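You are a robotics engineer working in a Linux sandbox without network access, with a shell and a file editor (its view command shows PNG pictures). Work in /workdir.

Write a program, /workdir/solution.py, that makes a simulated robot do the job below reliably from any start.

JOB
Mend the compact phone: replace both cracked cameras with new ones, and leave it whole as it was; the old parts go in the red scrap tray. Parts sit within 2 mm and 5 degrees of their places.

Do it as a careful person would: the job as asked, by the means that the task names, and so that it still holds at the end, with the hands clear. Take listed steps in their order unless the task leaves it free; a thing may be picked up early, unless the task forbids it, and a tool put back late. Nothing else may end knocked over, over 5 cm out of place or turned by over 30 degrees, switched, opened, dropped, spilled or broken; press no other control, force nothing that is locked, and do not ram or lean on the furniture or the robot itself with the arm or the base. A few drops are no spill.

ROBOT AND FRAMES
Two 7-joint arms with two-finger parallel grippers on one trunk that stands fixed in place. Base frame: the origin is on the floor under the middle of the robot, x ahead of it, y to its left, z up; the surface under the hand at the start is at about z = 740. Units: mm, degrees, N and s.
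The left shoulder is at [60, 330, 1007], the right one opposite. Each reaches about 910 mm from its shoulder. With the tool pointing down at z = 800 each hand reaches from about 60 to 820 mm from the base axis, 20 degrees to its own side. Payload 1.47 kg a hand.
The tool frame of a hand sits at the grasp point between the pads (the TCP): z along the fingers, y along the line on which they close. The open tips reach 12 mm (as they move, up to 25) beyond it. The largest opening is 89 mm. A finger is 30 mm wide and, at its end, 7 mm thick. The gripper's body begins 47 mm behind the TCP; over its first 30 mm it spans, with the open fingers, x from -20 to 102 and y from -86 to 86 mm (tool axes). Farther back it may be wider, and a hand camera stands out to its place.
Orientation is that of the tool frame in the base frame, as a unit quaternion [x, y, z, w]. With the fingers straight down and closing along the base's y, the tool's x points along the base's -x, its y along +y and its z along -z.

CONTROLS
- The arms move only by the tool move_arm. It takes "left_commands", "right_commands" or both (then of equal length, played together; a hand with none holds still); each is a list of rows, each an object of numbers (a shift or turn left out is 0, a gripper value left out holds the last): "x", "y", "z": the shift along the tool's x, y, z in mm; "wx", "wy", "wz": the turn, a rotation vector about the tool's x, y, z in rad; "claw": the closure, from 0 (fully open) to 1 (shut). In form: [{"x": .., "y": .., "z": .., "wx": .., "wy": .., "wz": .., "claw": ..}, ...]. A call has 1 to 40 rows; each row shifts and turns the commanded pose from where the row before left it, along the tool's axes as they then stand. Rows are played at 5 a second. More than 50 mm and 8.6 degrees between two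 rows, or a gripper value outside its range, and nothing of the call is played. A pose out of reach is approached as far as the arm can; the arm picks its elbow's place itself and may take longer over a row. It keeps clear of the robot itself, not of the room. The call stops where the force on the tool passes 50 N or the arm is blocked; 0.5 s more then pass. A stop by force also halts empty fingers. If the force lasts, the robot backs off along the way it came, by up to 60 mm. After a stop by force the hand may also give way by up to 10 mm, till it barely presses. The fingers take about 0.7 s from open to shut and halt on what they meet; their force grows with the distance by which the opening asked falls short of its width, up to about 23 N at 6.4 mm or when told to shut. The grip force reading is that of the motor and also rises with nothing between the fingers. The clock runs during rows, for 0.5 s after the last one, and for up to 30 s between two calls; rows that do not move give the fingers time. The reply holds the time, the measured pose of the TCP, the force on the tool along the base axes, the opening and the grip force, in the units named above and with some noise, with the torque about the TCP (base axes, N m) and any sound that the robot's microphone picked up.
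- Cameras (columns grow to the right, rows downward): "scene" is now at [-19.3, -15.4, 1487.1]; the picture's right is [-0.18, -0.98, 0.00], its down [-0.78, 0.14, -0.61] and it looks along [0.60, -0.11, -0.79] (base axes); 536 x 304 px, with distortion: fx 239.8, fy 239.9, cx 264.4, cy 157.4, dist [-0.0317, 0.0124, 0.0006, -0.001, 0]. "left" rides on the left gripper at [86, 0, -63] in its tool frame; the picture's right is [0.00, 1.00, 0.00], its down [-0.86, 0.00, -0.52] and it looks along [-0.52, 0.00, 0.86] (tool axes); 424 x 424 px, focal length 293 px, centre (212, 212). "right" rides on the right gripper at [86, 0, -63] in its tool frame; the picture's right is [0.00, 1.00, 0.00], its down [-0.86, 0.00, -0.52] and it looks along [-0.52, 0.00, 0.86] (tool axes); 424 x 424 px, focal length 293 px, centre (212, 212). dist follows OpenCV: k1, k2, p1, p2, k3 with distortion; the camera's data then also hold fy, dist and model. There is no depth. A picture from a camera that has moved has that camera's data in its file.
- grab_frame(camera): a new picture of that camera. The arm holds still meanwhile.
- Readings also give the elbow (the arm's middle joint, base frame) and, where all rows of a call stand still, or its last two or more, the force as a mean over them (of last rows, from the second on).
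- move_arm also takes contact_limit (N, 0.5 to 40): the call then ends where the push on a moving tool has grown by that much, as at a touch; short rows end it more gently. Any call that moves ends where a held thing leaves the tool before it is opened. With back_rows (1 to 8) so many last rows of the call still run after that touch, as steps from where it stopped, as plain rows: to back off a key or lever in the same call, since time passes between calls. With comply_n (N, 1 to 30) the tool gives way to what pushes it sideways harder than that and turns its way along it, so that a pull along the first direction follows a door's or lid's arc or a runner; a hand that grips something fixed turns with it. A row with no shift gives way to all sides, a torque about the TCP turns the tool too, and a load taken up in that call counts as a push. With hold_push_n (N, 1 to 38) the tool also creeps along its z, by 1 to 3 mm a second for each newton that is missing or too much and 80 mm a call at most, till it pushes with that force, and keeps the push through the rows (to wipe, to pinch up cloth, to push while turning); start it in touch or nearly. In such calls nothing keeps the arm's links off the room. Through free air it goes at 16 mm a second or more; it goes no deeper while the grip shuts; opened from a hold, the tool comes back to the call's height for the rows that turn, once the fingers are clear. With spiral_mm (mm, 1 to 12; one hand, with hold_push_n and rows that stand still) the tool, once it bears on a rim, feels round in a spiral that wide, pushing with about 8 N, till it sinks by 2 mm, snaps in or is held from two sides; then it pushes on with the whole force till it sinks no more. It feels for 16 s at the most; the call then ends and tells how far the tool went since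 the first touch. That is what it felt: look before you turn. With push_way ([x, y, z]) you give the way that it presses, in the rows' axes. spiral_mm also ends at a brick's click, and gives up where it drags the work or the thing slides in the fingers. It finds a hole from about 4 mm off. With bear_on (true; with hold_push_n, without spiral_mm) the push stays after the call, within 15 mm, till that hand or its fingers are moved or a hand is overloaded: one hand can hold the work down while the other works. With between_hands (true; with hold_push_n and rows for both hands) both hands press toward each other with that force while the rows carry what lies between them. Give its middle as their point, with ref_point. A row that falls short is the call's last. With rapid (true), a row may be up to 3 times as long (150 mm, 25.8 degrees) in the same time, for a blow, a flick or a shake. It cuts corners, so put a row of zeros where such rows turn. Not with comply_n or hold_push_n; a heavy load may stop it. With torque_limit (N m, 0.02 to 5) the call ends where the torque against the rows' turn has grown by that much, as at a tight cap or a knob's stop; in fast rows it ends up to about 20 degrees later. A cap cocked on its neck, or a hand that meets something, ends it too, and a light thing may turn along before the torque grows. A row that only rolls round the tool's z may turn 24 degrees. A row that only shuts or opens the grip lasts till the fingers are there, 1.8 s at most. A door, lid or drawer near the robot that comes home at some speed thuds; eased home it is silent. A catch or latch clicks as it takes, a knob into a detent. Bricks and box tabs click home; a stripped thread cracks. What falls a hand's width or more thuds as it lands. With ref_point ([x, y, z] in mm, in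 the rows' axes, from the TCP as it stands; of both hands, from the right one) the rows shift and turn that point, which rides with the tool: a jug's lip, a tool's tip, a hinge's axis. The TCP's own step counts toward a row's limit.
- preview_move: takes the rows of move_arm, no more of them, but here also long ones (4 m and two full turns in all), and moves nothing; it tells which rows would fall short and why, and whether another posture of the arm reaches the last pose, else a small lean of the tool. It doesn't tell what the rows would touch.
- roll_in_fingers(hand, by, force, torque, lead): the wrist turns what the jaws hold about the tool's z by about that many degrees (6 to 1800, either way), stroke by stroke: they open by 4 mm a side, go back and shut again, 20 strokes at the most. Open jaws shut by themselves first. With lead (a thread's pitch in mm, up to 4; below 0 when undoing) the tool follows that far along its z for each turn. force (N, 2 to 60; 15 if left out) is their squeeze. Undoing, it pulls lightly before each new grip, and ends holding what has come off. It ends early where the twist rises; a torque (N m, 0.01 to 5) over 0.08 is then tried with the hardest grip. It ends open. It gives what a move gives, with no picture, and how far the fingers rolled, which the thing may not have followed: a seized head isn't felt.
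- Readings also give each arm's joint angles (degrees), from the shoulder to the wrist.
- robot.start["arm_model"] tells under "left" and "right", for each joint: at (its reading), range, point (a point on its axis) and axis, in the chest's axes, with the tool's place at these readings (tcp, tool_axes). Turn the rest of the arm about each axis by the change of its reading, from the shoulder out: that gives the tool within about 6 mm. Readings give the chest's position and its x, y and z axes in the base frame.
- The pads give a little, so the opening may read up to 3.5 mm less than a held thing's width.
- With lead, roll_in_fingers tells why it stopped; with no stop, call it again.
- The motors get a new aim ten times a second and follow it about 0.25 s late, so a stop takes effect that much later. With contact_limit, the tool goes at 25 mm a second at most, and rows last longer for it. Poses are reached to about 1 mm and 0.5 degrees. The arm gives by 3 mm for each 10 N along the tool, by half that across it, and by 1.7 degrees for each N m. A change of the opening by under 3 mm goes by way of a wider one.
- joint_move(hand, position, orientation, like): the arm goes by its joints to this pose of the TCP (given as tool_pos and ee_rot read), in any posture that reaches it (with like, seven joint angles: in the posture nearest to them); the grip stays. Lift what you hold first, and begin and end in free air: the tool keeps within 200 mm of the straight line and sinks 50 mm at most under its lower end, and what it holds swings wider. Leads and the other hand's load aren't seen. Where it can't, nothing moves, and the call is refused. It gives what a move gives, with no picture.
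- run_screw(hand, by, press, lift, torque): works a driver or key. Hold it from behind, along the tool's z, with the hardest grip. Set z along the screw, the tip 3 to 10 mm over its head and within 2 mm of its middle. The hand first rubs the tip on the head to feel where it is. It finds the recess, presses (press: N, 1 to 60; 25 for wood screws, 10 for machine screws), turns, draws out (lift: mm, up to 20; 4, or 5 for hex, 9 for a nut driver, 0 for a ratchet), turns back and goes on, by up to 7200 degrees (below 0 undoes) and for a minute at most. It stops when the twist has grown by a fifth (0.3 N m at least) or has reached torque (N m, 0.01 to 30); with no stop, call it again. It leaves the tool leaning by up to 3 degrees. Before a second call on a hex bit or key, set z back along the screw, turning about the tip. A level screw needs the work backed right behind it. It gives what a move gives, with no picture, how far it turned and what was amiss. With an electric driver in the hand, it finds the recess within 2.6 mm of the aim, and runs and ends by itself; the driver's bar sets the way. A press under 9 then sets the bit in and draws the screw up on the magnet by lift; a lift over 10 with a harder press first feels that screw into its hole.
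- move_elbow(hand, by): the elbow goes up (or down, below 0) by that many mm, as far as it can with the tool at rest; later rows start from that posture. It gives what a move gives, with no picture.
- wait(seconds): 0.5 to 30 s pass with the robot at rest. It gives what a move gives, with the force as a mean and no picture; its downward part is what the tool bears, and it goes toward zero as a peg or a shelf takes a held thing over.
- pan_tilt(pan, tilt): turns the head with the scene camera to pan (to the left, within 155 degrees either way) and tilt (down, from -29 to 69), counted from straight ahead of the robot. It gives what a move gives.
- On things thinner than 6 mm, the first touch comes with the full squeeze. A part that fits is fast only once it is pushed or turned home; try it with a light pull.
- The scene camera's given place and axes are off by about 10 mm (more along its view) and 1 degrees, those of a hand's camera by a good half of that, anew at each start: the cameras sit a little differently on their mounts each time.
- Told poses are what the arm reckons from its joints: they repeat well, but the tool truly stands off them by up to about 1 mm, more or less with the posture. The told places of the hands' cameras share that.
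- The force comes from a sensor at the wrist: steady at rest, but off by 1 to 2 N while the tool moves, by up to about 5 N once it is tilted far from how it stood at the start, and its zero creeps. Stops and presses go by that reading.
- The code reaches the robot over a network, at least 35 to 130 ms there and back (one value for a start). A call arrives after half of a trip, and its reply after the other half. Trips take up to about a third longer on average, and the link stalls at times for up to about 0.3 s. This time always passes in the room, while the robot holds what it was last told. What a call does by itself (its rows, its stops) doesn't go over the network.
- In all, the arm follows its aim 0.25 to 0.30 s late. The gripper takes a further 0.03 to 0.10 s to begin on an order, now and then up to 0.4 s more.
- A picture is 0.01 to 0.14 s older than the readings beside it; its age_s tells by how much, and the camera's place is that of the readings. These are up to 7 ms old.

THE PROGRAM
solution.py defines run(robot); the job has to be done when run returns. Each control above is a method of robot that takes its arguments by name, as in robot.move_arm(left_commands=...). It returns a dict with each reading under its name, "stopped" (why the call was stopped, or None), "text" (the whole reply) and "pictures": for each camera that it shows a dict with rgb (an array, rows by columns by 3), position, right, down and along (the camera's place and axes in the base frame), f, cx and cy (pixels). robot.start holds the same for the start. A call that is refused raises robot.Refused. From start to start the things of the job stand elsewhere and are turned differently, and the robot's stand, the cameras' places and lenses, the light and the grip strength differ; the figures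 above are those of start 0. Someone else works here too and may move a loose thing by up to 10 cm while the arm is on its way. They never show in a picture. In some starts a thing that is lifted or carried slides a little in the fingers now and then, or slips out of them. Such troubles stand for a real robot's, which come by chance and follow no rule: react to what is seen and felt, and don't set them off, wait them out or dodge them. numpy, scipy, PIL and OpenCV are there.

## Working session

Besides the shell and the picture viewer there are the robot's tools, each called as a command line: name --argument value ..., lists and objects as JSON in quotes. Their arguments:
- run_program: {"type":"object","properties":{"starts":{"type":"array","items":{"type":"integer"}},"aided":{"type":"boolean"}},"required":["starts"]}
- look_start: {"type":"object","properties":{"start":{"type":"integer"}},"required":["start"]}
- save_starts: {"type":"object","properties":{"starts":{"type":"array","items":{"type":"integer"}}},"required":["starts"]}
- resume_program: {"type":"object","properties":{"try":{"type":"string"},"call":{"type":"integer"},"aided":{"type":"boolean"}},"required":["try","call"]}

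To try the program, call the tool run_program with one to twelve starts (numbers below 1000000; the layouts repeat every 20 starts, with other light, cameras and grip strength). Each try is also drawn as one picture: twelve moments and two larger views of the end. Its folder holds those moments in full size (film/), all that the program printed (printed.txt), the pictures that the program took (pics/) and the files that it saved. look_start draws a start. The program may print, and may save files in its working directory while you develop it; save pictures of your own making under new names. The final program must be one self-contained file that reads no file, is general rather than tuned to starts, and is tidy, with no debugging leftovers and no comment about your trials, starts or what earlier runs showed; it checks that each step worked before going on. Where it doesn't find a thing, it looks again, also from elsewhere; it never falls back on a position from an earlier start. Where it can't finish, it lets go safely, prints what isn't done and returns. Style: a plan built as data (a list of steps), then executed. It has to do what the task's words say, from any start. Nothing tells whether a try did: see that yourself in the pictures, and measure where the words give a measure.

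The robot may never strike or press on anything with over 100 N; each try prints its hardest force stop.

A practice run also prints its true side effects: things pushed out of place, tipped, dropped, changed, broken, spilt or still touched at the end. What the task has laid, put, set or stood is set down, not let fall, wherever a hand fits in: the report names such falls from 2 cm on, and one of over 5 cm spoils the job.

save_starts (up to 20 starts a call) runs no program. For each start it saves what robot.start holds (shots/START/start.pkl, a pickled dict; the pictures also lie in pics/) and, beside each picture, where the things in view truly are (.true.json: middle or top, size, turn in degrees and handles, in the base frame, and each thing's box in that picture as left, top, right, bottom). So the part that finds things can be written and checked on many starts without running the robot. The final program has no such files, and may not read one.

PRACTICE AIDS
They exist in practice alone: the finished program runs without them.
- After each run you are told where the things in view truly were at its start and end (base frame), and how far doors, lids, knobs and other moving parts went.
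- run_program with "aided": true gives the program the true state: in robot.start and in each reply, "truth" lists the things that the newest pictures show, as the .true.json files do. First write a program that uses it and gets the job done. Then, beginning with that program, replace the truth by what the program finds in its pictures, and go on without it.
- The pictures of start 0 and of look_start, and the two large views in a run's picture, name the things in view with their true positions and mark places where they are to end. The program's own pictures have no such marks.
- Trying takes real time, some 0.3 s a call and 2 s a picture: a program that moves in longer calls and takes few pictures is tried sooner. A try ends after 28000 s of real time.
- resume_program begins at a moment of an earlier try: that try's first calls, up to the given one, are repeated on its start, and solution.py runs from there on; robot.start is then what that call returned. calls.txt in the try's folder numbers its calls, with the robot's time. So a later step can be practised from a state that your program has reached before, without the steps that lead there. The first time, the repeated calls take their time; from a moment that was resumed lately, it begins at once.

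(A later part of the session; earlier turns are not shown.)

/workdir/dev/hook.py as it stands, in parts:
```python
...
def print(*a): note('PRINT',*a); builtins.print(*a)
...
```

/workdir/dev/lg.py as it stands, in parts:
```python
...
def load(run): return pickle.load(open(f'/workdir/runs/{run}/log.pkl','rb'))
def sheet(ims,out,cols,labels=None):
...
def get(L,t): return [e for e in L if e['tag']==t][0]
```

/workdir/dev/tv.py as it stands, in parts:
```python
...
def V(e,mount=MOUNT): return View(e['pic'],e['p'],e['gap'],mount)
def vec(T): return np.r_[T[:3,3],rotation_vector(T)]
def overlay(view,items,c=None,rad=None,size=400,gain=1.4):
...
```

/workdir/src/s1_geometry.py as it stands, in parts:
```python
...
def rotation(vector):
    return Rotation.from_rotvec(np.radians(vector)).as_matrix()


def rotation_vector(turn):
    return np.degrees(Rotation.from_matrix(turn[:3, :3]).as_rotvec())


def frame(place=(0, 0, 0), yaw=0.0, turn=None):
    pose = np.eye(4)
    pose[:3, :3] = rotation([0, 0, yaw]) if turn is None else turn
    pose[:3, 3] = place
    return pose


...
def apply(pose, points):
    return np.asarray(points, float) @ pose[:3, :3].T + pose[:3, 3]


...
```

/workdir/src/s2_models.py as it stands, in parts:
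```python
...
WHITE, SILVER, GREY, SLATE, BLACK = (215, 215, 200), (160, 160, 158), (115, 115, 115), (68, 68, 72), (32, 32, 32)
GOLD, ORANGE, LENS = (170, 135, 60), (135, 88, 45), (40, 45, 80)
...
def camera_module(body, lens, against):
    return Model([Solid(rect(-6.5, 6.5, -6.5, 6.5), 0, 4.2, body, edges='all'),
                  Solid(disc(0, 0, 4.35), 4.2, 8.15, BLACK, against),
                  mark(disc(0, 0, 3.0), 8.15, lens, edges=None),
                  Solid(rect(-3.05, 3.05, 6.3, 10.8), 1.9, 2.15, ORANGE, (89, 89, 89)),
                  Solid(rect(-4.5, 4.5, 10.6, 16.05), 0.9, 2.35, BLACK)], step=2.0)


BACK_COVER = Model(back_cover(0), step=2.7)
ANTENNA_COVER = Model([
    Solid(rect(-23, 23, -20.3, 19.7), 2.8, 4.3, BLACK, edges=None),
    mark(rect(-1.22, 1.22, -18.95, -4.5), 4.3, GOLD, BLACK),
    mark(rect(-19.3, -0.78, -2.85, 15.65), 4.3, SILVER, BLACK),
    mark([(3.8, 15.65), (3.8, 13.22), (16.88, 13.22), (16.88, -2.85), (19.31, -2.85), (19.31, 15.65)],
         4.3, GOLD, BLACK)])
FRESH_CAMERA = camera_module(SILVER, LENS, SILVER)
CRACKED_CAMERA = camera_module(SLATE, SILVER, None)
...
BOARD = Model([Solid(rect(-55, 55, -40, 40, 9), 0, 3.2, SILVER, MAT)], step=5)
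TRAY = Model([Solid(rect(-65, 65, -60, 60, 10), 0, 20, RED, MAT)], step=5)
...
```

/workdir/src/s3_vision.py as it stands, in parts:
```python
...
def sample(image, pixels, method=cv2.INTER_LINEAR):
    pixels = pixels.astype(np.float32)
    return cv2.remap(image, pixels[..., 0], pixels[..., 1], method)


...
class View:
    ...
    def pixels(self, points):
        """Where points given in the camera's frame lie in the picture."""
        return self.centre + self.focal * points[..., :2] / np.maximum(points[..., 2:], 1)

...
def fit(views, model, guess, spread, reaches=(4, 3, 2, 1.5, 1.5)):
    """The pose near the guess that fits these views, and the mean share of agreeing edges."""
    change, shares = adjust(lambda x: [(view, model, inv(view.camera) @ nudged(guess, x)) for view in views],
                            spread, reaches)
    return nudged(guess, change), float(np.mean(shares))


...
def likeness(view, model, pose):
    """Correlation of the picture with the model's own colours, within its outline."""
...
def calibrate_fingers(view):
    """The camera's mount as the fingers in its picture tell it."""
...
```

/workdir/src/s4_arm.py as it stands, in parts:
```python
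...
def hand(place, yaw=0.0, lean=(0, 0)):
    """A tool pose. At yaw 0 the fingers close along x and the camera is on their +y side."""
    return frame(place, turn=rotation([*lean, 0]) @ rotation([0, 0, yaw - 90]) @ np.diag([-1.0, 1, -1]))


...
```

run_program --starts '[0,3,12]' --aided true

```text
start 0: the program ran to its end; ended at 531 s after 357 calls; force stops 0; side effects: none; picture: runs/015_start0/film.png
truly, at the start (base frame, mm): fresh camera middle [528.0, -294.0, 755.0], turned -99.0 degrees; fresh camera middle [577.0, -302.0, 755.0], turned -99.0 degrees; back cover middle [580.0, -50.0, 771.0], turned -90.0 degrees; mend scrap top [630.0, 185.0, 744.0], turned -90.0 degrees; spares board middle [552.0, -303.0, 745.0], turned -99.0 degrees; red scrap tray middle [630.0, 185.0, 750.0], turned -90.0 degrees
truly, at the end (base frame, mm): grey battery middle [580.0, -42.0, 769.0], turned -90.0 degrees; antenna cover middle [484.0, -175.0, 742.0], turned -90.0 degrees; back cover middle [478.0, -69.0, 745.0], turned -90.0 degrees; mend scrap top [630.0, 185.0, 744.0], turned -90.0 degrees; front cover middle [488.0, 460.0, 749.0], turned -90.0 degrees; screen window middle [570.0, 428.0, 752.0], turned -90.0 degrees; number keypad middle [570.0, 496.0, 754.0], turned -90.0 degrees; fascia parts board middle [560.0, 460.0, 745.0], turned -90.0 degrees; spares board middle [552.0, -303.0, 745.0], turned -99.0 degrees; back shell middle [475.0, 665.0, 745.0], turned -90.0 degrees; call keypad middle [645.0, 418.0, 754.0], turned -90.0 degrees; small screen middle [645.0, 488.0, 753.0], turned -90.0 degrees
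fit the second new camera: the new camera has moved in the fingers
fit the second new camera: the new camera has moved in the fingers
fit the second new camera: the new camera has moved in the fingers
fit the second new camera: the new camera has moved in the fingers
fit the second new camera: the new camera has moved in the fingers
fit the second new camera: the new camera has moved in the fingers
fit the second new camera: the new camera has moved in the fingers
fit the second new camera: the new camera has moved in the fingers
fit the second new camera: the new camera has moved in the fingers
fit the second new camera: the new camera has moved in the fingers
Not done: fit the second new camera; fit the antenna cover; fit the back cover
cpu 60 clock   531  pics 70

start 3: the program ran to its end; ended at 53 s after 34 calls; force stops 0; side effects: none; picture: runs/015_start3/film.png
truly, at the start (base frame, mm): fresh camera middle [527.0, -85.0, 755.0], turned -84.0 degrees; fresh camera middle [577.0, -80.0, 755.0], turned -84.0 degrees; back cover middle [680.0, 50.0, 771.0], turned -90.0 degrees; mend scrap top [730.0, 285.0, 744.0], turned -90.0 degrees; spares board middle [553.0, -87.0, 745.0], turned -84.0 degrees; red scrap tray middle [730.0, 285.0, 750.0], turned -90.0 degrees
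truly, at the end (base frame, mm): fresh camera middle [527.0, -85.0, 755.0], turned -84.0 degrees; fresh camera middle [577.0, -80.0, 755.0], turned -84.0 degrees; back cover middle [680.0, 50.0, 771.0], turned -90.0 degrees; mend scrap top [730.0, 285.0, 744.0], turned -90.0 degrees; front cover middle [588.0, 560.0, 749.0], turned -90.0 degrees
take off the back cover: the back cover lies too far away
take off the back cover: the back cover lies too far away
take off the back cover: the back cover lies too far away
take off the back cover: the back cover lies too far away
take off the back cover: the back cover lies too far away
take off the back cover: the back cover lies too far away
take off the back cover: the back cover lies too far away
take off the back cover: the back cover lies too far away
take off the back cover: the back cover lies too far away
take off the back cover: the back cover lies too far away
Not done: take off the back cover; take off the antenna cover; scrap the first cracked camera; scrap the second cracked camera; fit the first new camera; fit the second new camera; fit the antenna cover; fit the back cover
cpu 16 clock    53  pics 16

start 12: the program ran to its end; ended at 1685 s after 641 calls; force stops 0; side effects: none; picture: runs/015_start12/film.png
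truly, at the start (base frame, mm): fresh camera middle [486.0, -322.0, 755.0], turned -81.0 degrees; fresh camera middle [536.0, -315.0, 755.0], turned -81.0 degrees; back cover middle [580.0, -100.0, 771.0], turned -90.0 degrees; cracked camera middle [567.0, -147.0, 771.0], turned -90.0 degrees; cracked camera middle [593.0, -147.0, 771.0], turned -90.0 degrees; mend scrap top [630.0, 135.0, 744.0], turned -90.0 degrees; red scrap tray middle [630.0, 135.0, 750.0], turned -90.0 degrees; spares board middle [512.0, -323.0, 745.0], turned -81.0 degrees; screen window middle [570.0, 378.0, 752.0], turned -90.0 degrees; front cover middle [488.0, 410.0, 749.0], turned -90.0 degrees; fascia parts board middle [560.0, 410.0, 745.0], turned -90.0 degrees
truly, at the end (base frame, mm): grey battery middle [580.0, -92.0, 769.0], turned -90.0 degrees; antenna cover middle [580.0, -141.0, 770.0], turned -90.0 degrees; back cover middle [479.0, -108.0, 745.0], turned -90.0 degrees; cracked camera middle [599.0, 115.0, 748.0], turned -73.0 degrees; cracked camera middle [603.0, 150.0, 748.0], turned -139.0 degrees; mend scrap top [630.0, 135.0, 744.0], turned -90.0 degrees; front cover middle [488.0, 410.0, 749.0], turned -90.0 degrees; spares board middle [512.0, -323.0, 745.0], turned -81.0 degrees; number keypad middle [570.0, 446.0, 754.0], turned -90.0 degrees; screen window middle [570.0, 378.0, 752.0], turned -90.0 degrees; fascia parts board middle [560.0, 410.0, 745.0], turned -90.0 degrees; back shell middle [475.0, 615.0, 745.0], turned -90.0 degrees; small screen middle [645.0, 438.0, 753.0], turned -90.0 degrees
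scrap the first cracked camera: the cracked camera was not found
scrap the first cracked camera: the fingers missed the cracked camera
scrap the first cracked camera: the cracked camera was not found
fit the first new camera: the new camera has moved in the fingers
fit the first new camera: the fingers missed the new camera
fit the first new camera: the new camera has to be gripped anew
fit the back cover: the back cover has moved in the fingers
fit the back cover: the back cover has moved in the fingers
fit the back cover: the back cover has moved in the fingers
fit the back cover: the back cover has moved in the fingers
fit the back cover: the back cover has moved in the fingers
fit the back cover: the back cover has moved in the fingers
fit the back cover: the back cover has moved in the fingers
fit the back cover: the back cover has moved in the fingers
fit the back cover: the back cover has moved in the fingers
fit the back cover: the back cover has moved in the fingers
Not done: fit the back cover
cpu 828 clock  1685  pics 172
```

```bash
cd /workdir; head -150 runs/015_start0/trace.txt | cut -c1-170
```

```text
    0 survey
    4  sightings -> phone v-1 [[0.83 T(581.0 -51.9 739.7 y-0.1 t0.0)] [0.83 T(581.0 -51.9 739.7 y-0.1 t0.0)]]
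    4  sightings -> phone v-1 [[0.82 T(578.3 -47.8 738.8 y-0.0 t0.0)] [0.81 T(578.3 -47.8 738.8 y-0.1 t0.0)]]
    4  sightings -> spares board v-1 [[0.98 T(552.5 -304.8 742.4 y170.7 t0.0)] [0.98 T(552.5 -304.8 742.4 y-9.3 t0.0)]]
    4  sightings -> spares board v-1 [[0.67 T(836.6 -9.2 741.2 y78.8 t0.0)] [0.67 T(836.6 -9.2 741.2 y-101.2 t0.0)]]
    4  sightings -> scrap tray v-1 [[0.55 T(292.9 -90.4 739.2 y-90.3 t0.0)] [0.55 T(292.9 -90.4 739.2 y89.7 t0.0)]]
    4  sightings -> scrap tray v-1 [[0.83 T(633.9 188.3 735.4 y0.1 t0.0)] [0.83 T(633.9 188.3 735.4 y-179.9 t0.0)]]
    4  search phone
   19      * fresh camera (528.0, -294.0, 755.0) -99.0 0
   19      * fresh camera (577.0, -302.0, 755.0) -99.0 0
   19      * back cover (580.0, -50.0, 771.0) -90.0 0
   19      * cracked camera (567.0, -97.0, 771.0) -90.0 0
   19      * cracked camera (593.0, -97.0, 771.0) -90.0 0
   19      * red scrap tray (630.0, 185.0, 750.0) -90.0 0
   19      * front cover (488.0, 460.0, 749.0) -90.0 0
   19      * spares board (552.0, -303.0, 745.0) -99.0 0
   19   sightings -> phone v0 [[0.83 T(579.4 -50.3 740.2 y-0.2 t0.0)] [0.67 T(579.4 -50.7 739.8 y179.8 t0.0)]]
   24   sightings -> phone v1 [[0.87 T(580.1 -50.5 739.9 y-0.3 t0.1)] [0.58 T(580.1 -50.5 739.8 y179.7 t0.1)]]
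   24   confirm -> phone True 0.88 T(580.2 -50.6 739.9 y-0.2 t0.2)
   31 take_off back cover
   34  recheck -> back cover v6 True 0.76 T(580.2 -50.6 765.8 y-0.1 t0.2) seat [ 0.  -0.1 -0.1] y-0.0 mis 0.07
   34  grasp back cover
   36   recheck -> back cover v7 True 0.70 T(580.0 -50.3 766.0 y-0.2 t0.2) seat [-0.2  0.2  0. ] y-0.0 mis 0.33
   40   feel_down -> -0.41 xy [-0.2 -0.1] F [-0.1, -0.2, 0.0] gap 71.6
   42   set_gap -> 60.1 F [0.0, 0.0, 0.2]
   43   ~ heard: pop F [0.2, -0.1, -0.4] z 795.2
   44  lay_down [right]
   51   feel_down -> 0.85 xy [0.3 0.1] F [-0.1, 0.0, 0.6] gap 60.1
   52   set_gap -> 72.4 F [0.0, 0.1, -0.1]
   55     * antenna cover (580.0, -91.0, 770.0) -90.0 0
   55     * back cover (478.0, -69.0, 745.0) -90.0 0
   55  recheck -> back cover v8 True 0.73 T(478.5 -69.1 739.9 y-0.1 t0.0)
   55 take_off antenna cover
   57  recheck -> antenna cover v9 True 0.94 T(579.9 -91.4 767.3 y0.0 t0.2) seat [-0.2  0.1  0.1] y0.1 mis 0.29
   57  grasp antenna cover
   60   recheck -> antenna cover v10 True 0.93 T(580.3 -91.6 767.3 y-0.1 t0.2) seat [ 0.2 -0.   0.1] y0.0 mis 0.21
   64   feel_down -> -0.52 xy [0.5 0.5] F [0.0, -0.1, 0.0] gap 54.0
   65   ~ heard: pop F [-0.3, 0.4, 0.1] z 792.1
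   65   set_gap -> 46.1 F [-0.3, 0.4, 0.1]
   68  lay_down [right]
   74   feel_down -> 2.67 xy [-0.   0.4] F [0.0, 0.0, -0.1] gap 46.1
   76   set_gap -> 58.3 F [0.1, -0.1, -0.1]
   78     * antenna cover (484.0, -175.0, 742.0) -90.0 0
   78  recheck -> antenna cover v11 True 0.97 T(484.4 -175.1 739.9 y-0.3 t0.2)
   78 scrap cracked camera
   82  recheck -> scrap tray v12 True 0.78 T(629.4 183.8 736.1 y-0.2 t0.0)
   84  recheck -> cracked camera v13 True 0.71 T(567.2 -103.2 765.8 y-0.3 t0.2) seat [ 0.2 -0.  -0. ] y-0.2 mis 0.22
   84  grasp cracked camera
   87   recheck -> cracked camera v14 True 0.60 T(567.1 -103.1 765.8 y0.3 t0.2) seat [ 0.1  0.1 -0. ] y0.4 mis 0.21
   91   feel_down -> 1.36 xy [0.1 0.1] F [-0.1, -0.1, 0.5] gap 19.1
   92   set_gap -> 10.8 F [-1.6, -0.3, 2.8]
   94   ~ heard: pop F [0.1, 0.0, -0.3] z 799.3
   94   ~ gap 10.8 -> 10.4 at [ 567.1 -103.2  799.3]
   95   ~ gap 10.4 -> 10.8 at [ 567.  -103.3  805.8]
   98     * cracked camera (603.0, 163.0, 782.0) -138.0 6
   98  recheck -> scrap tray v15 True 0.68 T(628.7 184.2 737.3 y-0.8 t0.0)
  102  ~ gap 10.8 -> 10.4 at [598.4 158.4 773.8]
  102  feel_down -> 6.99 xy [ 0.4 -0.3] F [0.1, 0.3, 0.8] gap 10.4
  103  set_gap -> 22.3 F [0.0, 0.2, -0.1]
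  106     * cracked camera (604.0, 163.0, 748.0) -132.0 0
  106  recheck -> cracked camera v16 True 0.72 T(601.3 159.2 744.4 y-40.5 t3.9)
  106 scrap cracked camera
  108  recheck -> scrap tray v17 True 0.83 T(630.0 183.8 738.2 y-0.0 t0.0)
  111  recheck -> cracked camera v18 True 0.70 T(593.0 -102.9 765.8 y0.5 t0.2) seat [-0.1  0.4 -0. ] y0.6 mis 0.53
  111  grasp cracked camera
  114   recheck -> cracked camera v19 False 0.60 T(593.0 -102.9 765.8 y0.5 t0.2) seat [-0.1  0.4 -0. ] y0.6 mis 0.53
  114   search cracked camera
  115    sightings -> cracked camera v20 [[0.41 T(577.7 -171.3 752.4 y-165.0 t118.0)] [0.39 T(578.6 -149.5 775.1 y-166.7 t118.0)]]
  132    sightings -> cracked camera v21 [[0.45 T(577.7 -171.5 752.0 y-163.1 t118.0)] [0.40 T(586.6 -143.6 773.3 y-21.6 t90.0)]]
  152    sightings -> cracked camera v22 [[0.73 T(592.6 -102.5 767.2 y1.0 t0.0)] [0.72 T(592.5 -102.5 767.4 y0.3 t0.0)]]
  158    sightings -> cracked camera v23 [[0.73 T(594.3 -103.5 764.3 y0.5 t0.0)] [0.72 T(594.3 -103.4 764.5 y0.7 t0.0)]]
  158    confirm -> cracked camera True 0.71 T(593.3 -102.4 766.7 y0.7 t2.0) seat [0.3 0.9 0.9] y0.8 mis 1.06
  161   recheck -> cracked camera v25 True 0.60 T(593.6 -102.4 766.8 y0.6 t2.0) seat [0.6 0.9 0.9] y0.7 mis 1.17
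  165   feel_down -> 0.61 xy [-0.   0.1] F [-0.1, -0.2, 0.6] gap 18.7
  166   set_gap -> 13.3 F [-1.5, -0.3, 0.7]
  168   ~ heard: pop F [-0.2, 0.1, -0.1] z 799.7
  168   ~ gap 13.3 -> 8.6 at [ 593.5 -102.4  799.7]
  172     * cracked camera (603.0, 199.0, 782.0) -136.0 12
  172  recheck -> scrap tray v26 True 0.96 T(629.9 184.6 739.2 y-0.2 t0.0)
  176  feel_down -> 3.52 xy [0.2 0.4] F [0.2, 0.1, 0.4] gap 8.6
  178  set_gap -> 21.6 F [0.0, -0.1, -0.1]
  181     * cracked camera (604.0, 200.0, 748.0) -136.0 0
  181  recheck -> cracked camera v27 False 0.59 T(600.4 196.2 747.4 y-46.2 t12.4)
  181  search cracked camera
  183   sightings -> cracked camera v28 [[0.73 T(601.1 195.8 742.5 y-45.8 t0.0)] [0.73 T(601.1 195.8 742.4 y-46.1 t0.0)]]
  188   sightings -> cracked camera v29 [[0.74 T(601.0 196.2 743.9 y-46.0 t0.0)] [0.74 T(601.0 196.3 744.0 y-45.8 t0.0)]]
  188   confirm -> cracked camera True 0.75 T(600.9 196.2 744.0 y-45.7 t0.2)
  188 fit_in new camera 3
  188  search new camera
  192   sightings -> new camera v31 [[0.85 T(526.7 -302.3 747.1 y-9.7 t0.0)] [0.85 T(526.7 -302.4 747.0 y-9.5 t0.0)]]
  198   sightings -> new camera v32 [[0.72 T(527.4 -300.9 749.0 y-8.9 t0.0)] [0.72 T(527.4 -300.9 749.0 y-9.1 t0.0)]]
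  198   confirm -> new camera True 0.77 T(527.6 -299.5 751.1 y-8.5 t1.4)
  198  grasp new camera
  202   recheck -> new camera v34 True 0.84 T(527.2 -299.7 751.0 y-9.0 t1.4)
  207   feel_down -> 0.19 xy [ 0.2 -0.5] F [-0.1, -0.1, 0.0] gap 27.7
  208   set_gap -> 13.0 F [0.0, 0.0, 0.2]
  211  insert new camera
  215      * fresh camera (593.0, -98.0, 778.0) -90.0 0
  215   measure_held -> [0.89, 0.6] 0.89 held [0.03, -0.22, -0.06] rot [ 0.  -0.  -0.3] phone T(580.3 -50.3 739.9 y-0.1 t0.2)
  219   feel_down -> 1.56 xy [-0.1 -0.2] F [-0.1, 0.0, 0.5] gap 13.0
  220   set_gap -> 19.1 F [-0.1, 0.0, 0.2]
  223     * fresh camera (593.0, -97.0, 772.0) -90.0 0
  223  recheck -> new camera v36 True 0.73 T(593.1 -102.9 767.3 y0.0 t0.4) seat [-0.   0.1  1.5] y0.1 mis 0.09
  223  press new camera 3
  227   ~ heard: snap F [0.0, 0.0, 0.5] z 799.3
  227   feel_down -> 1.07 xy [-0.2 -0.2] F [0.0, 0.0, 0.5] gap 0.0
  231     * fresh camera (593.0, -97.0, 771.0) -90.0 0
  231  recheck -> new camera v37 True 0.71 T(592.9 -102.2 767.2 y0.1 t0.4) seat [-0.3  0.8  1.5] y0.2 mis 0.88
  231 fit_in new camera 2
  231  search new camera
  233   sightings -> new camera v38 [[0.85 T(577.0 -309.4 747.7 y-9.3 t0.0)] [0.85 T(577.1 -309.4 747.6 y-9.0 t0.0)]]
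  239   sightings -> new camera v39 [[0.74 T(576.6 -308.5 749.3 y-8.9 t0.0)] [0.74 T(576.6 -308.5 749.3 y-9.1 t0.0)]]
  239   confirm -> new camera True 0.79 T(576.8 -307.5 751.0 y-8.6 t1.5)
  239  grasp new camera
  243   recheck -> new camera v41 True 0.84 T(576.8 -307.4 751.0 y-8.7 t1.5)
  248   feel_down -> -0.06 xy [ 0.  -0.4] F [-0.1, -0.1, -0.1] gap 28.4
  249   set_gap -> 13.0 F [-0.1, -0.1, -0.2]
  252  insert new camera
  257      * fresh camera (567.0, -97.0, 778.0) -90.0 0
  257 PRINT fit the second new camera: the new camera has moved in the fingers
  257 lay_down [right]
  265  feel_down -> -0.58 xy [0.3 0.1] F [0.0, 0.0, 0.3] gap 13.0
  266  set_gap -> 25.2 F [0.0, 0.0, 0.1]
  268 fit_in new camera 2
  269     * fresh camera (500.0, 41.0, 744.0) -90.0 0
  269  recheck -> new camera v43 True 0.89 T(500.5 35.4 739.4 y-0.2 t0.2)
  269  grasp new camera
  272   recheck -> new camera v44 True 0.65 T(500.5 35.3 739.4 y-0.5 t0.2)
  277   feel_down -> 0.29 xy [-0.3  0.2] F [-0.2, 0.0, 0.0] gap 27.7
  278   set_gap -> 13.3 F [0.0, 0.1, 0.1]
  281  insert new camera
  286      * fresh camera (567.0, -97.0, 778.0) -89.0 0
  286 PRINT fit the second new camera: the new camera has moved in the fingers
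  286 lay_down [right]
  294  feel_down -> -0.83 xy [-0.5  0.1] F [0.1, 0.1, 0.5] gap 13.3
  295  set_gap -> 25.2 F [-0.1, 0.1, 0.2]
  296 fit_in new camera 2
  298  recheck -> new camera v46 True 0.90 T(499.9 35.5 739.2 y-0.3 t0.2)
  298  grasp new camera
  300   recheck -> new camera v47 True 0.66 T(499.7 35.0 739.2 y0.6 t0.2)
  306   feel_down -> -0.70 xy [-0.  0.] F [-0.1, 0.1, 0.2] gap 27.7
  308   set_gap -> 13.3 F [0.3, 0.0, 0.4]
  310  insert new camera
  315      * fresh camera (567.0, -97.0, 779.0) -89.0 2
  315 PRINT fit the second new camera: the new camera has moved in the fingers
  315 lay_down [right]
  323  feel_down -> -0.74 xy [-0.4  0.2] F [0.3, 0.0, 0.6] gap 13.3
  324  set_gap -> 25.2 F [0.1, 0.1, 0.3]
  326 fit_in new camera 2
  327     * fresh camera (500.0, 42.0, 744.0) -90.0 0
```

```bash
cd /workdir; grep -v "sightings" runs/015_start12/trace.txt | cut -c1-150 | sed -n '28,175p'
```

```text
   59   recheck -> antenna cover v10 True 0.94 T(580.2 -140.1 767.4 y0.0 t0.0) seat [-0.   0.3  0.2] y-0.0 mis 0.36
   63   feel_down -> -0.27 xy [-0.4  0.1] F [0.0, -0.2, -0.1] gap 53.9
   65   set_gap -> 45.8 F [0.1, 0.0, -0.1]
   66   ~ heard: pop F [0.3, -0.1, -0.2] z 797.6
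   67  lay_down [right]
   73   feel_down -> 2.94 xy [-0.4  0.2] F [0.1, -0.3, -0.2] gap 45.8
   74   set_gap -> 58.4 F [0.1, -0.3, 0.0]
   77     * antenna cover (483.0, -214.0, 742.0) -90.0 0
   77  recheck -> antenna cover v11 True 0.95 T(483.7 -213.4 740.3 y0.0 t0.0)
   77 scrap cracked camera
   80  recheck -> scrap tray v12 True 0.84 T(629.3 135.9 739.1 y0.0 t0.0)
   83  recheck -> cracked camera v13 True 0.69 T(567.4 -152.3 765.7 y-0.1 t0.0) seat [ 0.2 -0.1 -0. ] y-0.1 mis 0.24
   83  grasp cracked camera
   85   recheck -> cracked camera v14 False 0.59 T(567.4 -152.3 765.7 y-0.1 t0.0) seat [ 0.2 -0.1 -0. ] y-0.1 mis 0.24
   85   search cracked camera
  193    confirm -> cracked camera False 0.37 T(567.4 -152.3 765.7 y-0.1 t0.0) seat [ 0.2 -0.1 -0. ] y-0.1 mis 0.24
  216    confirm -> cracked camera False 0.30 T(567.4 -152.3 765.7 y-0.1 t0.0) seat [ 0.2 -0.1 -0. ] y-0.1 mis 0.24
  303    confirm -> cracked camera False 0.56 T(567.4 -152.3 765.7 y-0.1 t0.0) seat [ 0.2 -0.1 -0. ] y-0.1 mis 0.24
  344    confirm -> cracked camera False 0.36 T(567.4 -152.3 765.7 y-0.1 t0.0) seat [ 0.2 -0.1 -0. ] y-0.1 mis 0.24
  349    ~ right hand out of reach, approached as far as the arm can: row 13 (row 13: joint 1 at its end (1 is at the shoulder); short by 27.0 mm and 
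  440    confirm -> cracked camera False 0.37 T(567.4 -152.3 765.7 y-0.1 t0.0) seat [ 0.2 -0.1 -0. ] y-0.1 mis 0.24
  446    confirm -> cracked camera False 0.39 T(567.4 -152.3 765.7 y-0.1 t0.0) seat [ 0.2 -0.1 -0. ] y-0.1 mis 0.24
  452    ~ right hand out of reach, approached as far as the arm can: row 11 (row 11: joint 1 at its end (1 is at the shoulder); short by 7.0 mm and 0
  500    confirm -> cracked camera False 0.39 T(567.4 -152.3 765.7 y-0.1 t0.0) seat [ 0.2 -0.1 -0. ] y-0.1 mis 0.24
  541 PRINT scrap the first cracked camera: the cracked camera was not found
  541 scrap cracked camera
  560  recheck -> scrap tray v53 True 0.85 T(629.4 135.5 739.0 y-0.0 t0.0)
  562  recheck -> cracked camera v54 True 0.71 T(567.2 -152.2 765.7 y0.5 t0.0) seat [ 0.  -0.  -0.1] y0.5 mis 0.13
  562  grasp cracked camera
  564   recheck -> cracked camera v55 True 0.60 T(567.2 -152.3 765.6 y0.3 t0.0) seat [-0.  -0.1 -0.1] y0.2 mis 0.16
  569   feel_down -> 1.39 xy [0.1 0.5] F [-0.1, -0.2, 1.2] gap 18.9
  570   set_gap -> 9.4 F [-1.3, -0.4, 2.8]
  570 PRINT scrap the first cracked camera: the fingers missed the cracked camera
  572 set_gap -> 13.6 F [-0.4, -0.4, 1.0]
  573 scrap cracked camera
  576  recheck -> scrap tray v56 True 0.86 T(629.6 135.4 739.1 y-0.0 t0.0)
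  578  recheck -> cracked camera v57 True 0.70 T(567.2 -152.0 765.6 y0.5 t0.0) seat [-0.   0.2 -0.1] y0.4 mis 0.27
  578  grasp cracked camera
  581   recheck -> cracked camera v58 False 0.60 T(567.2 -152.0 765.6 y0.5 t0.0) seat [-0.   0.2 -0.1] y0.4 mis 0.27
  581   search cracked camera
  699    confirm -> cracked camera False 0.29 T(567.2 -152.0 765.6 y0.5 t0.0) seat [-0.   0.2 -0.1] y0.4 mis 0.27
  814    confirm -> cracked camera False 0.53 T(567.2 -152.0 765.6 y0.5 t0.0) seat [-0.   0.2 -0.1] y0.4 mis 0.27
  907    confirm -> cracked camera False 0.36 T(567.2 -152.0 765.6 y0.5 t0.0) seat [-0.   0.2 -0.1] y0.4 mis 0.27
  945    confirm -> cracked camera False 0.39 T(567.2 -152.0 765.6 y0.5 t0.0) seat [-0.   0.2 -0.1] y0.4 mis 0.27
  952    confirm -> cracked camera False 0.35 T(567.2 -152.0 765.6 y0.5 t0.0) seat [-0.   0.2 -0.1] y0.4 mis 0.27
 1005    confirm -> cracked camera False 0.38 T(567.2 -152.0 765.6 y0.5 t0.0) seat [-0.   0.2 -0.1] y0.4 mis 0.27
 1041 PRINT scrap the first cracked camera: the cracked camera was not found
 1041 scrap cracked camera
 1058  recheck -> scrap tray v95 True 0.86 T(629.5 135.6 739.1 y-0.0 t0.1)
 1061  recheck -> cracked camera v96 True 0.70 T(567.1 -152.3 765.6 y0.2 t0.0) seat [-0.1 -0.1 -0.1] y0.1 mis 0.16
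 1061  grasp cracked camera
 1063   recheck -> cracked camera v97 True 0.61 T(567.0 -152.4 765.5 y-0.3 t0.0) seat [-0.2 -0.2 -0.2] y-0.4 mis 0.34
 1067   feel_down -> 1.38 xy [0.7 0.8] F [0.0, -0.1, 0.5] gap 18.5
 1068   ~ heard: pop F [-0.4, 0.5, 1.6] z 794.8
 1068   set_gap -> 10.8 F [-0.4, 0.5, 1.6]
 1074  ~ gap 10.5 -> 8.8 at [599.6 112.2 805.9]
 1074     * cracked camera (598.0, 116.0, 781.0) -70.0 2
 1074  recheck -> scrap tray v98 True 0.90 T(629.6 134.8 738.7 y-0.1 t0.1)
 1077  feel_down -> 5.10 xy [0.6 0.2] F [0.1, 0.3, 0.6] gap 8.8
 1078  set_gap -> 22.8 F [0.0, 0.1, 0.2]
 1081     * cracked camera (598.0, 116.0, 748.0) -71.0 0
 1081  recheck -> cracked camera v99 True 0.73 T(599.9 112.2 744.6 y18.8 t0.1)
 1081 scrap cracked camera
 1082  recheck -> scrap tray v100 True 0.87 T(629.4 135.4 738.8 y-0.0 t0.1)
 1085  recheck -> cracked camera v101 True 0.70 T(593.1 -152.1 765.7 y1.0 t0.0) seat [-0.1  0.   0. ] y0.9 mis 0.41
 1085  grasp cracked camera
 1087   recheck -> cracked camera v102 False 0.59 T(593.1 -152.1 765.7 y1.0 t0.0) seat [-0.1  0.   0. ] y0.9 mis 0.41
 1087   search cracked camera
 1194    confirm -> cracked camera True 0.73 T(593.5 -151.8 766.2 y0.9 t2.8) seat [0.2 0.4 0.5] y0.8 mis 0.57
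 1198   recheck -> cracked camera v110 True 0.63 T(593.3 -152.0 766.2 y0.4 t2.8) seat [0.1 0.2 0.5] y0.4 mis 0.42
 1202   feel_down -> 0.99 xy [0.4 0.1] F [-0.2, -0.1, 1.6] gap 18.9
 1203   set_gap -> 13.3 F [-1.3, -0.5, 2.8]
 1204   ~ heard: pop F [0.1, -0.2, -0.4] z 798.2
 1208     * cracked camera (603.0, 150.0, 783.0) -139.0 4
 1208  recheck -> scrap tray v111 True 0.87 T(629.8 134.8 738.8 y-0.1 t0.1)
 1213  feel_down -> 2.23 xy [0.3 0.1] F [0.3, 0.2, 0.1] gap 13.3
 1214  set_gap -> 22.8 F [0.1, -0.1, -0.3]
 1218     * cracked camera (599.0, 115.0, 748.0) -73.0 0
 1218     * cracked camera (603.0, 150.0, 748.0) -139.0 0
 1218  recheck -> cracked camera v112 True 0.70 T(600.0 147.6 744.4 y-46.3 t5.2)
 1218 fit_in new camera 3
 1218  search new camera
 1227   confirm -> new camera True 0.79 T(536.2 -319.0 751.6 y7.5 t2.7)
 1227  grasp new camera
 1230   recheck -> new camera v116 True 0.82 T(536.4 -319.2 751.5 y7.9 t2.7)
 1235   feel_down -> -0.30 xy [ 0.1 -0. ] F [-0.2, 0.0, -0.1] gap 28.3
 1236   set_gap -> 13.3 F [0.1, 0.1, -0.1]
 1239  insert new camera
 1243      * fresh camera (594.0, -148.0, 777.0) -91.0 1
 1243 PRINT fit the first new camera: the new camera has moved in the fingers
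 1243 lay_down [right]
 1251  feel_down -> 0.09 xy [0.5 0. ] F [0.0, -0.1, 0.1] gap 13.3
 1252  set_gap -> 25.2 F [-0.2, 0.0, -0.1]
 1254 fit_in new camera 3
 1255     * fresh camera (500.0, 1.0, 744.0) -90.0 0
 1255  recheck -> new camera v118 True 0.88 T(500.2 -3.4 740.1 y-0.1 t0.0)
 1255  grasp new camera
 1257   recheck -> new camera v119 True 0.74 T(500.2 -3.3 740.1 y-0.2 t0.0)
 1263   feel_down -> 0.86 xy [0.1 0.1] F [0.1, -0.2, -0.2] gap 27.6
 1264   set_gap -> 8.8 F [-0.9, 0.5, 4.6]
 1264 PRINT fit the first new camera: the fingers missed the new camera
 1266 set_gap -> 12.2 F [-0.2, -0.1, 0.0]
 1267 fit_in new camera 3
 1268     * fresh camera (503.0, 2.0, 744.0) -125.0 0
 1268  recheck -> new camera v120 False 0.51 T(500.2 -3.3 740.1 y-0.2 t0.0)
 1268  search new camera
 1275   confirm -> new camera True 0.84 T(500.6 -1.7 740.4 y-35.1 t1.8)
 1275  grasp new camera
 1280   recheck -> new camera v124 True 0.82 T(500.7 -1.6 740.4 y-34.9 t1.8)
 1285   feel_down -> 0.79 xy [ 0.4 -0.1] F [0.1, 0.0, -0.2] gap 28.0
 1286   set_gap -> 11.2 F [-1.3, -0.6, 4.0]
 1289  insert new camera
 1289 PRINT fit the first new camera: the new camera has to be gripped anew
 1289 lay_down [right]
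 1295  feel_down -> 0.17 xy [0.2 0.4] F [0.0, 0.0, -0.1] gap 11.2
 1297  set_gap -> 24.8 F [0.0, -0.2, -0.2]
 1298 fit_in new camera 3
 1299     * fresh camera (501.0, 3.0, 744.0) -90.0 0
 1299  recheck -> new camera v125 True 0.76 T(500.7 -1.4 740.4 y-0.0 t1.8)
 1299  grasp new camera
 1302   recheck -> new camera v126 True 0.75 T(500.5 -1.4 740.4 y0.3 t1.8)
 1307   feel_down -> 0.18 xy [0.3 0.2] F [0.0, -0.1, -0.4] gap 28.3
 1308   set_gap -> 12.9 F [-0.3, 0.1, 0.2]
 1311  insert new camera
 1316      * fresh camera (593.0, -147.0, 776.0) -90.0 1
 1316   measure_held -> [0.89, 0.62] 0.89 held [-0.02, -0.14, -0.2] rot [ 0.  -0.  -0.1] phone T(580.1 -99.6 740.0 y-0.1 t0.0)
 1319   ~ heard: snap F [-0.6, -0.5, -0.5] z 793.6
 1319   feel_down -> 1.08 xy [0.4 0.4] F [-0.6, -0.5, -0.5] gap 12.9
 1321   set_gap -> 19.2 F [0.0, -0.1, -0.2]
 1323     * fresh camera (593.0, -147.0, 771.0) -90.0 0
 1323  recheck -> new camera v128 True 0.67 T(593.0 -151.5 766.8 y0.7 t0.2) seat [-0.   0.9  1.1] y0.8 mis 0.96
 1323  press new camera 3
 1327   feel_down -> 0.93 xy [0.4 0.1] F [0.1, 0.1, 0.1] gap 0.0
 1331  recheck -> new camera v129 True 0.66 T(593.0 -151.6 766.8 y0.4 t0.2) seat [-0.   0.7  1.1] y0.5 mis 0.80
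 1331 fit_in new camera 2
 1331  search new camera
 1338   confirm -> new camera True 0.84 T(487.0 -326.9 751.5 y7.4 t3.2)
 1338  grasp new camera
 1342   recheck -> new camera v133 True 0.81 T(487.1 -326.8 751.5 y7.3 t3.2)
 1346   feel_down -> 0.66 xy [-0.   0.6] F [0.0, -0.2, -0.1] gap 27.6
 1348   set_gap -> 13.3 F [0.1, -0.2, -0.1]
 1350  insert new camera
 1355      * fresh camera (567.0, -148.0, 777.0) -89.0 0
 1355   measure_held -> [0.92, 0.62] 0.92 held [-0.04, -0.82, -0.27] rot [-0.   0.   0.4] phone T(580.2 -99.7 740.0 y-0.0 t0.0)
 1359   feel_down -> 0.95 xy [0.2 0.5] F [0.0, -0.1, -0.3] gap 13.3
 1360   ~ heard: snap F [-0.1, -0.2, 0.1] z 793.6
 1360   set_gap -> 18.9 F [-0.1, -0.2, 0.1]
 1362     * fresh camera (567.0, -147.0, 771.0) -90.0 0
```

```bash
cd /workdir/dev; cat > vv.py <<'EOF'
# usage: vv.py run cols size v1[:x,y,r] ...   shows logged views with the things' believed poses (from the next view) drawn in
from tv import *
import os
L=load(sys.argv[1]); cols=int(sys.argv[2]); size=int(sys.argv[3]); ims=[]; labs=[]
MOD={'phone':None,'scrap':TRAY,'spares':BOARD,'back':BACK_COVER,'antenna':ANTENNA_COVER,'cracked':CRACKED_CAMERA,'new':FRESH_CAMERA}
for a in sys.argv[4:]:
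    n,*r=a.split(':'); n=int(n); e=L[n]; v=V(e,e['mount']); nxt=L[min(n+1,len(L)-1)]
    items=[(MOD[k.split()[0].rstrip('0123456789')],T) for k,T in nxt['things'].items() if T is not None and MOD[k.split()[0].rstrip('0123456789')]] if os.environ.get('O') else []
    c,rad=np.array([212,212.]),212
    if r:
        x=[float(t) for t in r[0].split(',')]
        if len(x)==1: c,rad=v.pixels(apply(inv(v.mount),[0,0,26])),x[0]
        else: c,rad=v.pixels(apply(inv(v.camera),x[:3])),x[3]
    ims.append(overlay(v,items,c,rad,size)); labs.append('v%d'%n)
sheet(ims,'/tmp/s.png',cols,labs)
EOF
python3 vv.py 015_start0 4 400 14:60 19:60 35:60 42:60 15:60 26:60 44:70 27:601,196,746,60
```

```text
(no output)
```

View /tmp/s.png

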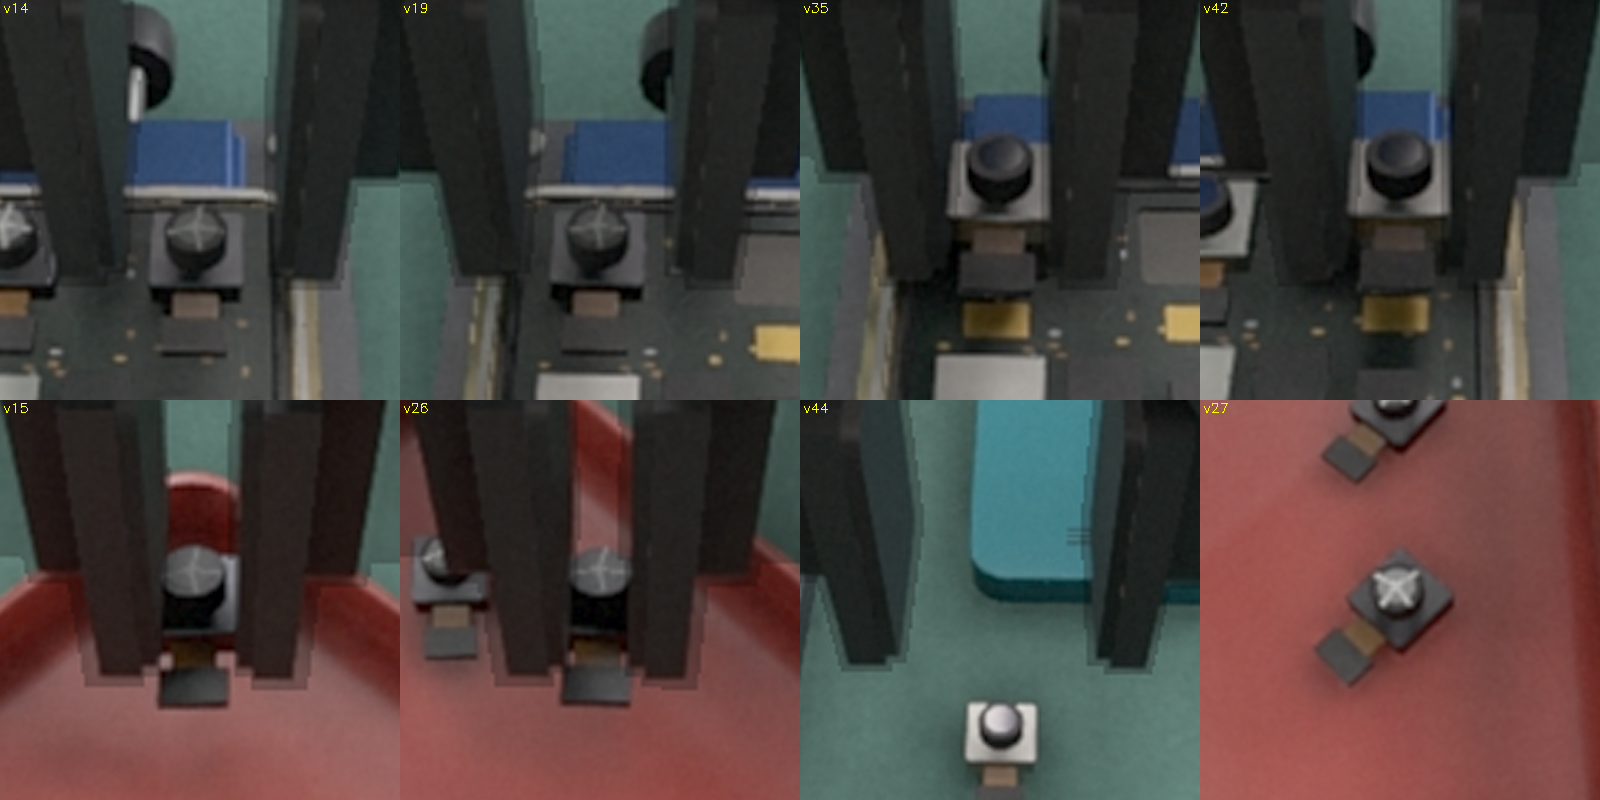

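```bash
cd /workdir/dev; cat > t3.py <<'EOF'
from tv import *
from scipy.optimize import least_squares
st=pickle.load(open('../shots/0/start.pkl','rb'))
exec(open('/workdir/src/s4_arm.py').read())
for side in ('right','left'):
    m=st['arm_model'][side]; at=np.array(m['at']); pts=np.array(m['point']); ax=np.array(m['axis']); rng=np.array(m['range'])
    def fk(q):
        T=frame(m['tcp'],turn=np.array(m['tool_axes']).T)
        for i in range(6,-1,-1): T=frame(pts[i])@frame(turn=rotation(ax[i]*(q[i]-at[i])))@frame(-pts[i])@T
        return frame(st['chest position'])@T
    sh=np.array([60,330 if side=='left' else -330,1007])
    for lean in (0,30):
      for z in (770,806):
        az=30 if side=='right' else -20
        u=rotation([0,0,az])@[1,0,0]
        G=hand(np.r_[sh[:2],z]+u*900,0 if side=='right' else 300,(rotation([0,0,az])@[0,-lean,0])[:2])
        def res(q):
            T=fk(q); d=T[:3,3]-G[:3,3]; a=d@u
            return np.r_[a*.02,d-a*u,rotation_vector(inv(G)@T)*5]
        r=least_squares(res,np.clip(at,rng[:,0]+1,rng[:,1]-1),bounds=rng.T); T=fk(r.x)
        w=T[:3,3]-247*T[:3,2]-sh; a=w@T[:3,2]
        print(side,lean,z,'horizontal reach %.0f'%norm(T[:2,3]-sh[:2]),'measure %.0f'%np.hypot(a,norm(w-a*T[:3,2])-76),r.x.round())
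L=load('015_start12'); e=L[-5]
for e in L[-8:]:
    v=V(e,e['mount']); T=e['things']['back cover3']
    P,q=fit([v],BACK_COVER,T,[3,3,1,4,4,5]); print(e['tag'],e['gap'],vec(P),'q %.2f like %.2f'%(q,likeness(v,BACK_COVER,P)))
EOF
python3 t3.py; grep -A1 "fit_in back" ../runs/015_start12/trace.txt | head -3; grep -B12 "fit_in back" ../runs/015_start12/trace.txt | head -14 | cut -c1-170;  O=1 python3 vv.py 015_start12 3 500 168 169 171
```

```text
right 0 770 horizontal reach 725 measure 649 [ 30.  79.   0.  23.  -0.  78. -60.]
right 0 806 horizontal reach 723 measure 649 [ 30.  76.  -0.  23.   0.  81. -60.]
right 30 770 horizontal reach 835 measure 649 [ 30.  85.   0.  23.  -0.  42. -60.]
right 30 806 horizontal reach 838 measure 649 [ 30.  82.   0.  23.  -0.  45. -60.]
left 0 770 horizontal reach 575 measure 499 [  30.   89.  -90.   26.  -90.  -91. -146.]
left 0 806 horizontal reach 574 measure 500 [  30.   86.  -92.   26.  -90.  -94. -146.]
left 30 770 horizontal reach 445 measure 263 [ 175.  -18. -163.  134. -145.    1. -175.]
left 30 806 horizontal reach 417 measure 229 [ 175.   -8. -164.  139. -144.   -4. -175.]
v164 74.9 [ 478.26 -106.89  739.78   -0.06    0.18   -0.15] q 0.96 like 0.42
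v165 59.8 [580.29 -99.85 771.29  -1.55   0.2   -0.26] q 0.92 like 0.33
v166 88.9 [ 478.28 -107.11  739.97   -0.      0.05   -0.1 ] q 0.98 like 0.51
v167 74.9 [ 478.59 -107.51  739.69   -0.07    0.15   -0.08] q 0.97 like 0.42
v168 59.8 [580.62 -99.72 771.43  -2.59   0.14  -0.26] q 0.89 like 0.32
v169 88.9 [ 478.63 -106.24  739.82    0.03    0.04   -0.21] q 0.97 like 0.51
v170 74.9 [ 478.48 -106.47  739.62   -0.04    0.2    -0.22] q 0.98 like 0.42
v171 59.8 [580.95 -99.81 772.55   0.02   0.04  -0.2 ] q 0.92 like 0.34
 1404 fit_in back cover 0
 1406  recheck -> back cover v142 True 0.70 T(477.3 -107.2 739.7 y-0.1 t0.0)
--
 1380   feel_down -> -0.25 xy [0.1 0.4] F [-0.1, -0.3, -0.4] gap 60.9
 1382   set_gap -> 45.8 F [0.0, -0.3, -0.1]
 1384  insert antenna cover
 1388      * antenna cover (580.0, -141.0, 776.0) -90.0 0
 1388   measure_held -> [0.83, 0.95] 0.95 held [-0.03, -0.57, -0.29] rot [-0.5 -0.1 -0. ] phone T(580.0 -99.7 739.9 y-0.1 t0.0)
 1392   ~ heard: snap F [0.9, 0.6, -2.4] z 791.9
 1392   feel_down -> 0.28 xy [ 0.1 -0.1] F [0.9, 0.6, -2.4] gap 45.8
 1393   set_gap -> 53.5 F [0.1, -0.3, -0.4]
 1396  recheck -> antenna cover v140 True 0.96 T(580.1 -140.2 767.4 y-0.2 t0.1) seat [0.1 0.4 0.4] y-0.2 mis 0.55
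 1396  press antenna cover 1
 1400   feel_down -> 0.47 xy [0.5 0.9] F [0.2, -0.2, 0.2] gap 0.0
 1404  recheck -> antenna cover v141 True 0.95 T(580.0 -139.9 767.4 y-0.2 t0.1) seat [0.1 0.8 0.4] y-0.1 mis 0.82
 1404 fit_in back cover 0
 1406  recheck -> back cover v142 True 0.70 T(477.3 -107.2 739.7 y-0.1 t0.0)
```

View /tmp/s.png

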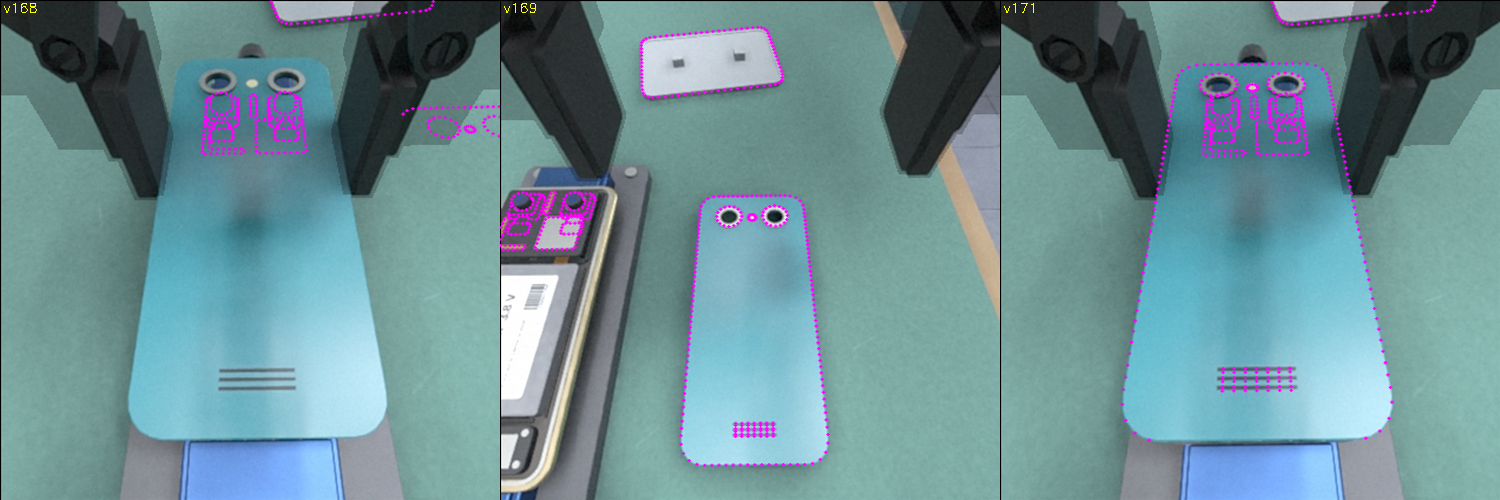

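```bash
cd /workdir/dev; cat > t4.py <<'EOF'
from tv import *
cases=[]
for run in ('015_start0','015_start12','014_start14','014_start15'):
    L=load(run); m=None
    if 'mount' not in L[0]: m=calibrate_fingers(V(get(L,'closed0')))
    for e in L:
        if run=='015_start12' and (20<int(e['tag'][1:])<52 or 58<int(e['tag'][1:])<95 or int(e['tag'][1:])>138): continue
        if run=='015_start0' and int(e['tag'][1:])>50: continue
        v=V(e,e.get('mount',m))
        if any('cover' in o['name'] and abs(o['centre'][2]-770.5)<2 for o in e['truth']): continue
        for o in e['truth']:
            if 'camera' in o['name'] and o['tilt']<3:
                z=o['centre'][2]-4.3
                for f in (740.3,744,751,766):
                    if abs(z-f)<1.3: z=f
                G=frame([*o['centre'][:2],z],o['yaw']+90)@frame([0,-5.5,0])
                uv=v.pixels(apply(inv(v.camera),G[:3,3]))
                if norm(v.eye-G[:3,3])<200 and (np.abs(uv-212)<170).all() and sample(v.clear,uv[None,None])[0,0]>.9: cases.append((run+e['tag'],v,o['name'][0],G,z))
print(len(cases))
def variant(fl,cl,cb=SLATE):
    M={'f':camera_module(SILVER,fl,SILVER),'c':camera_module(cb,cl,None)}; R={'f':[],'c':[]}
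    for tag,v,k,G,z in cases:
        T,q=fit([v],M[k],G,[3,3,.3,.05,.05,5]); R[k].append((q,likeness(v,M[k],T),likeness(v,M['f' if k=='c' else 'c'],T)))
    for k in R:
        a=np.array(R[k]); s=np.sqrt(a[:,0]*np.maximum(a[:,1],0))
        print(fl,cl,cb,k,len(a),'q',np.percentile(a[:,0],[0,5,50]),'own',np.percentile(a[:,1],[0,5,50]),'margin',np.percentile(a[:,1]-a[:,2],[0,5,50]),'score',np.percentile(s,[0,5,50]))
variant(LENS,SILVER); variant((60,62,90),GREY); variant((75,78,100),(95,95,95)); variant((60,62,90),GREY,(55,55,58))
EOF
python3 t4.py; O=1 python3 vv.py 015_start0 3 500 12 17 15
```

```text
216
(40, 45, 80) (160, 160, 158) (68, 68, 72) f 104 q [0.53 0.61 0.79] own [0.51 0.56 0.82] margin [-0.12 -0.06  0.44] score [0.57 0.59 0.8 ]
(40, 45, 80) (160, 160, 158) (68, 68, 72) c 112 q [0.57 0.66 0.74] own [0.4  0.52 0.71] margin [0.25 0.28 0.59] score [0.48 0.6  0.73]
(60, 62, 90) (115, 115, 115) (68, 68, 72) f 104 q [0.53 0.61 0.79] own [0.52 0.6  0.82] margin [-0.04  0.    0.33] score [0.59 0.6  0.8 ]
(60, 62, 90) (115, 115, 115) (68, 68, 72) c 112 q [0.57 0.66 0.74] own [0.39 0.51 0.65] margin [0.21 0.24 0.46] score [0.47 0.6  0.69]
(75, 78, 100) (95, 95, 95) (68, 68, 72) f 104 q [0.53 0.61 0.79] own [0.51 0.62 0.78] margin [0.02 0.05 0.26] score [0.58 0.61 0.79]
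(75, 78, 100) (95, 95, 95) (68, 68, 72) c 112 q [0.57 0.66 0.74] own [0.37 0.48 0.6 ] margin [0.18 0.2  0.37] score [0.46 0.59 0.67]
(60, 62, 90) (115, 115, 115) (55, 55, 58) f 104 q [0.53 0.61 0.79] own [0.52 0.6  0.82] margin [0.03 0.08 0.43] score [0.59 0.6  0.8 ]
(60, 62, 90) (115, 115, 115) (55, 55, 58) c 112 q [0.57 0.66 0.74] own [0.43 0.53 0.7 ] margin [0.22 0.25 0.52] score [0.49 0.61 0.72]
```

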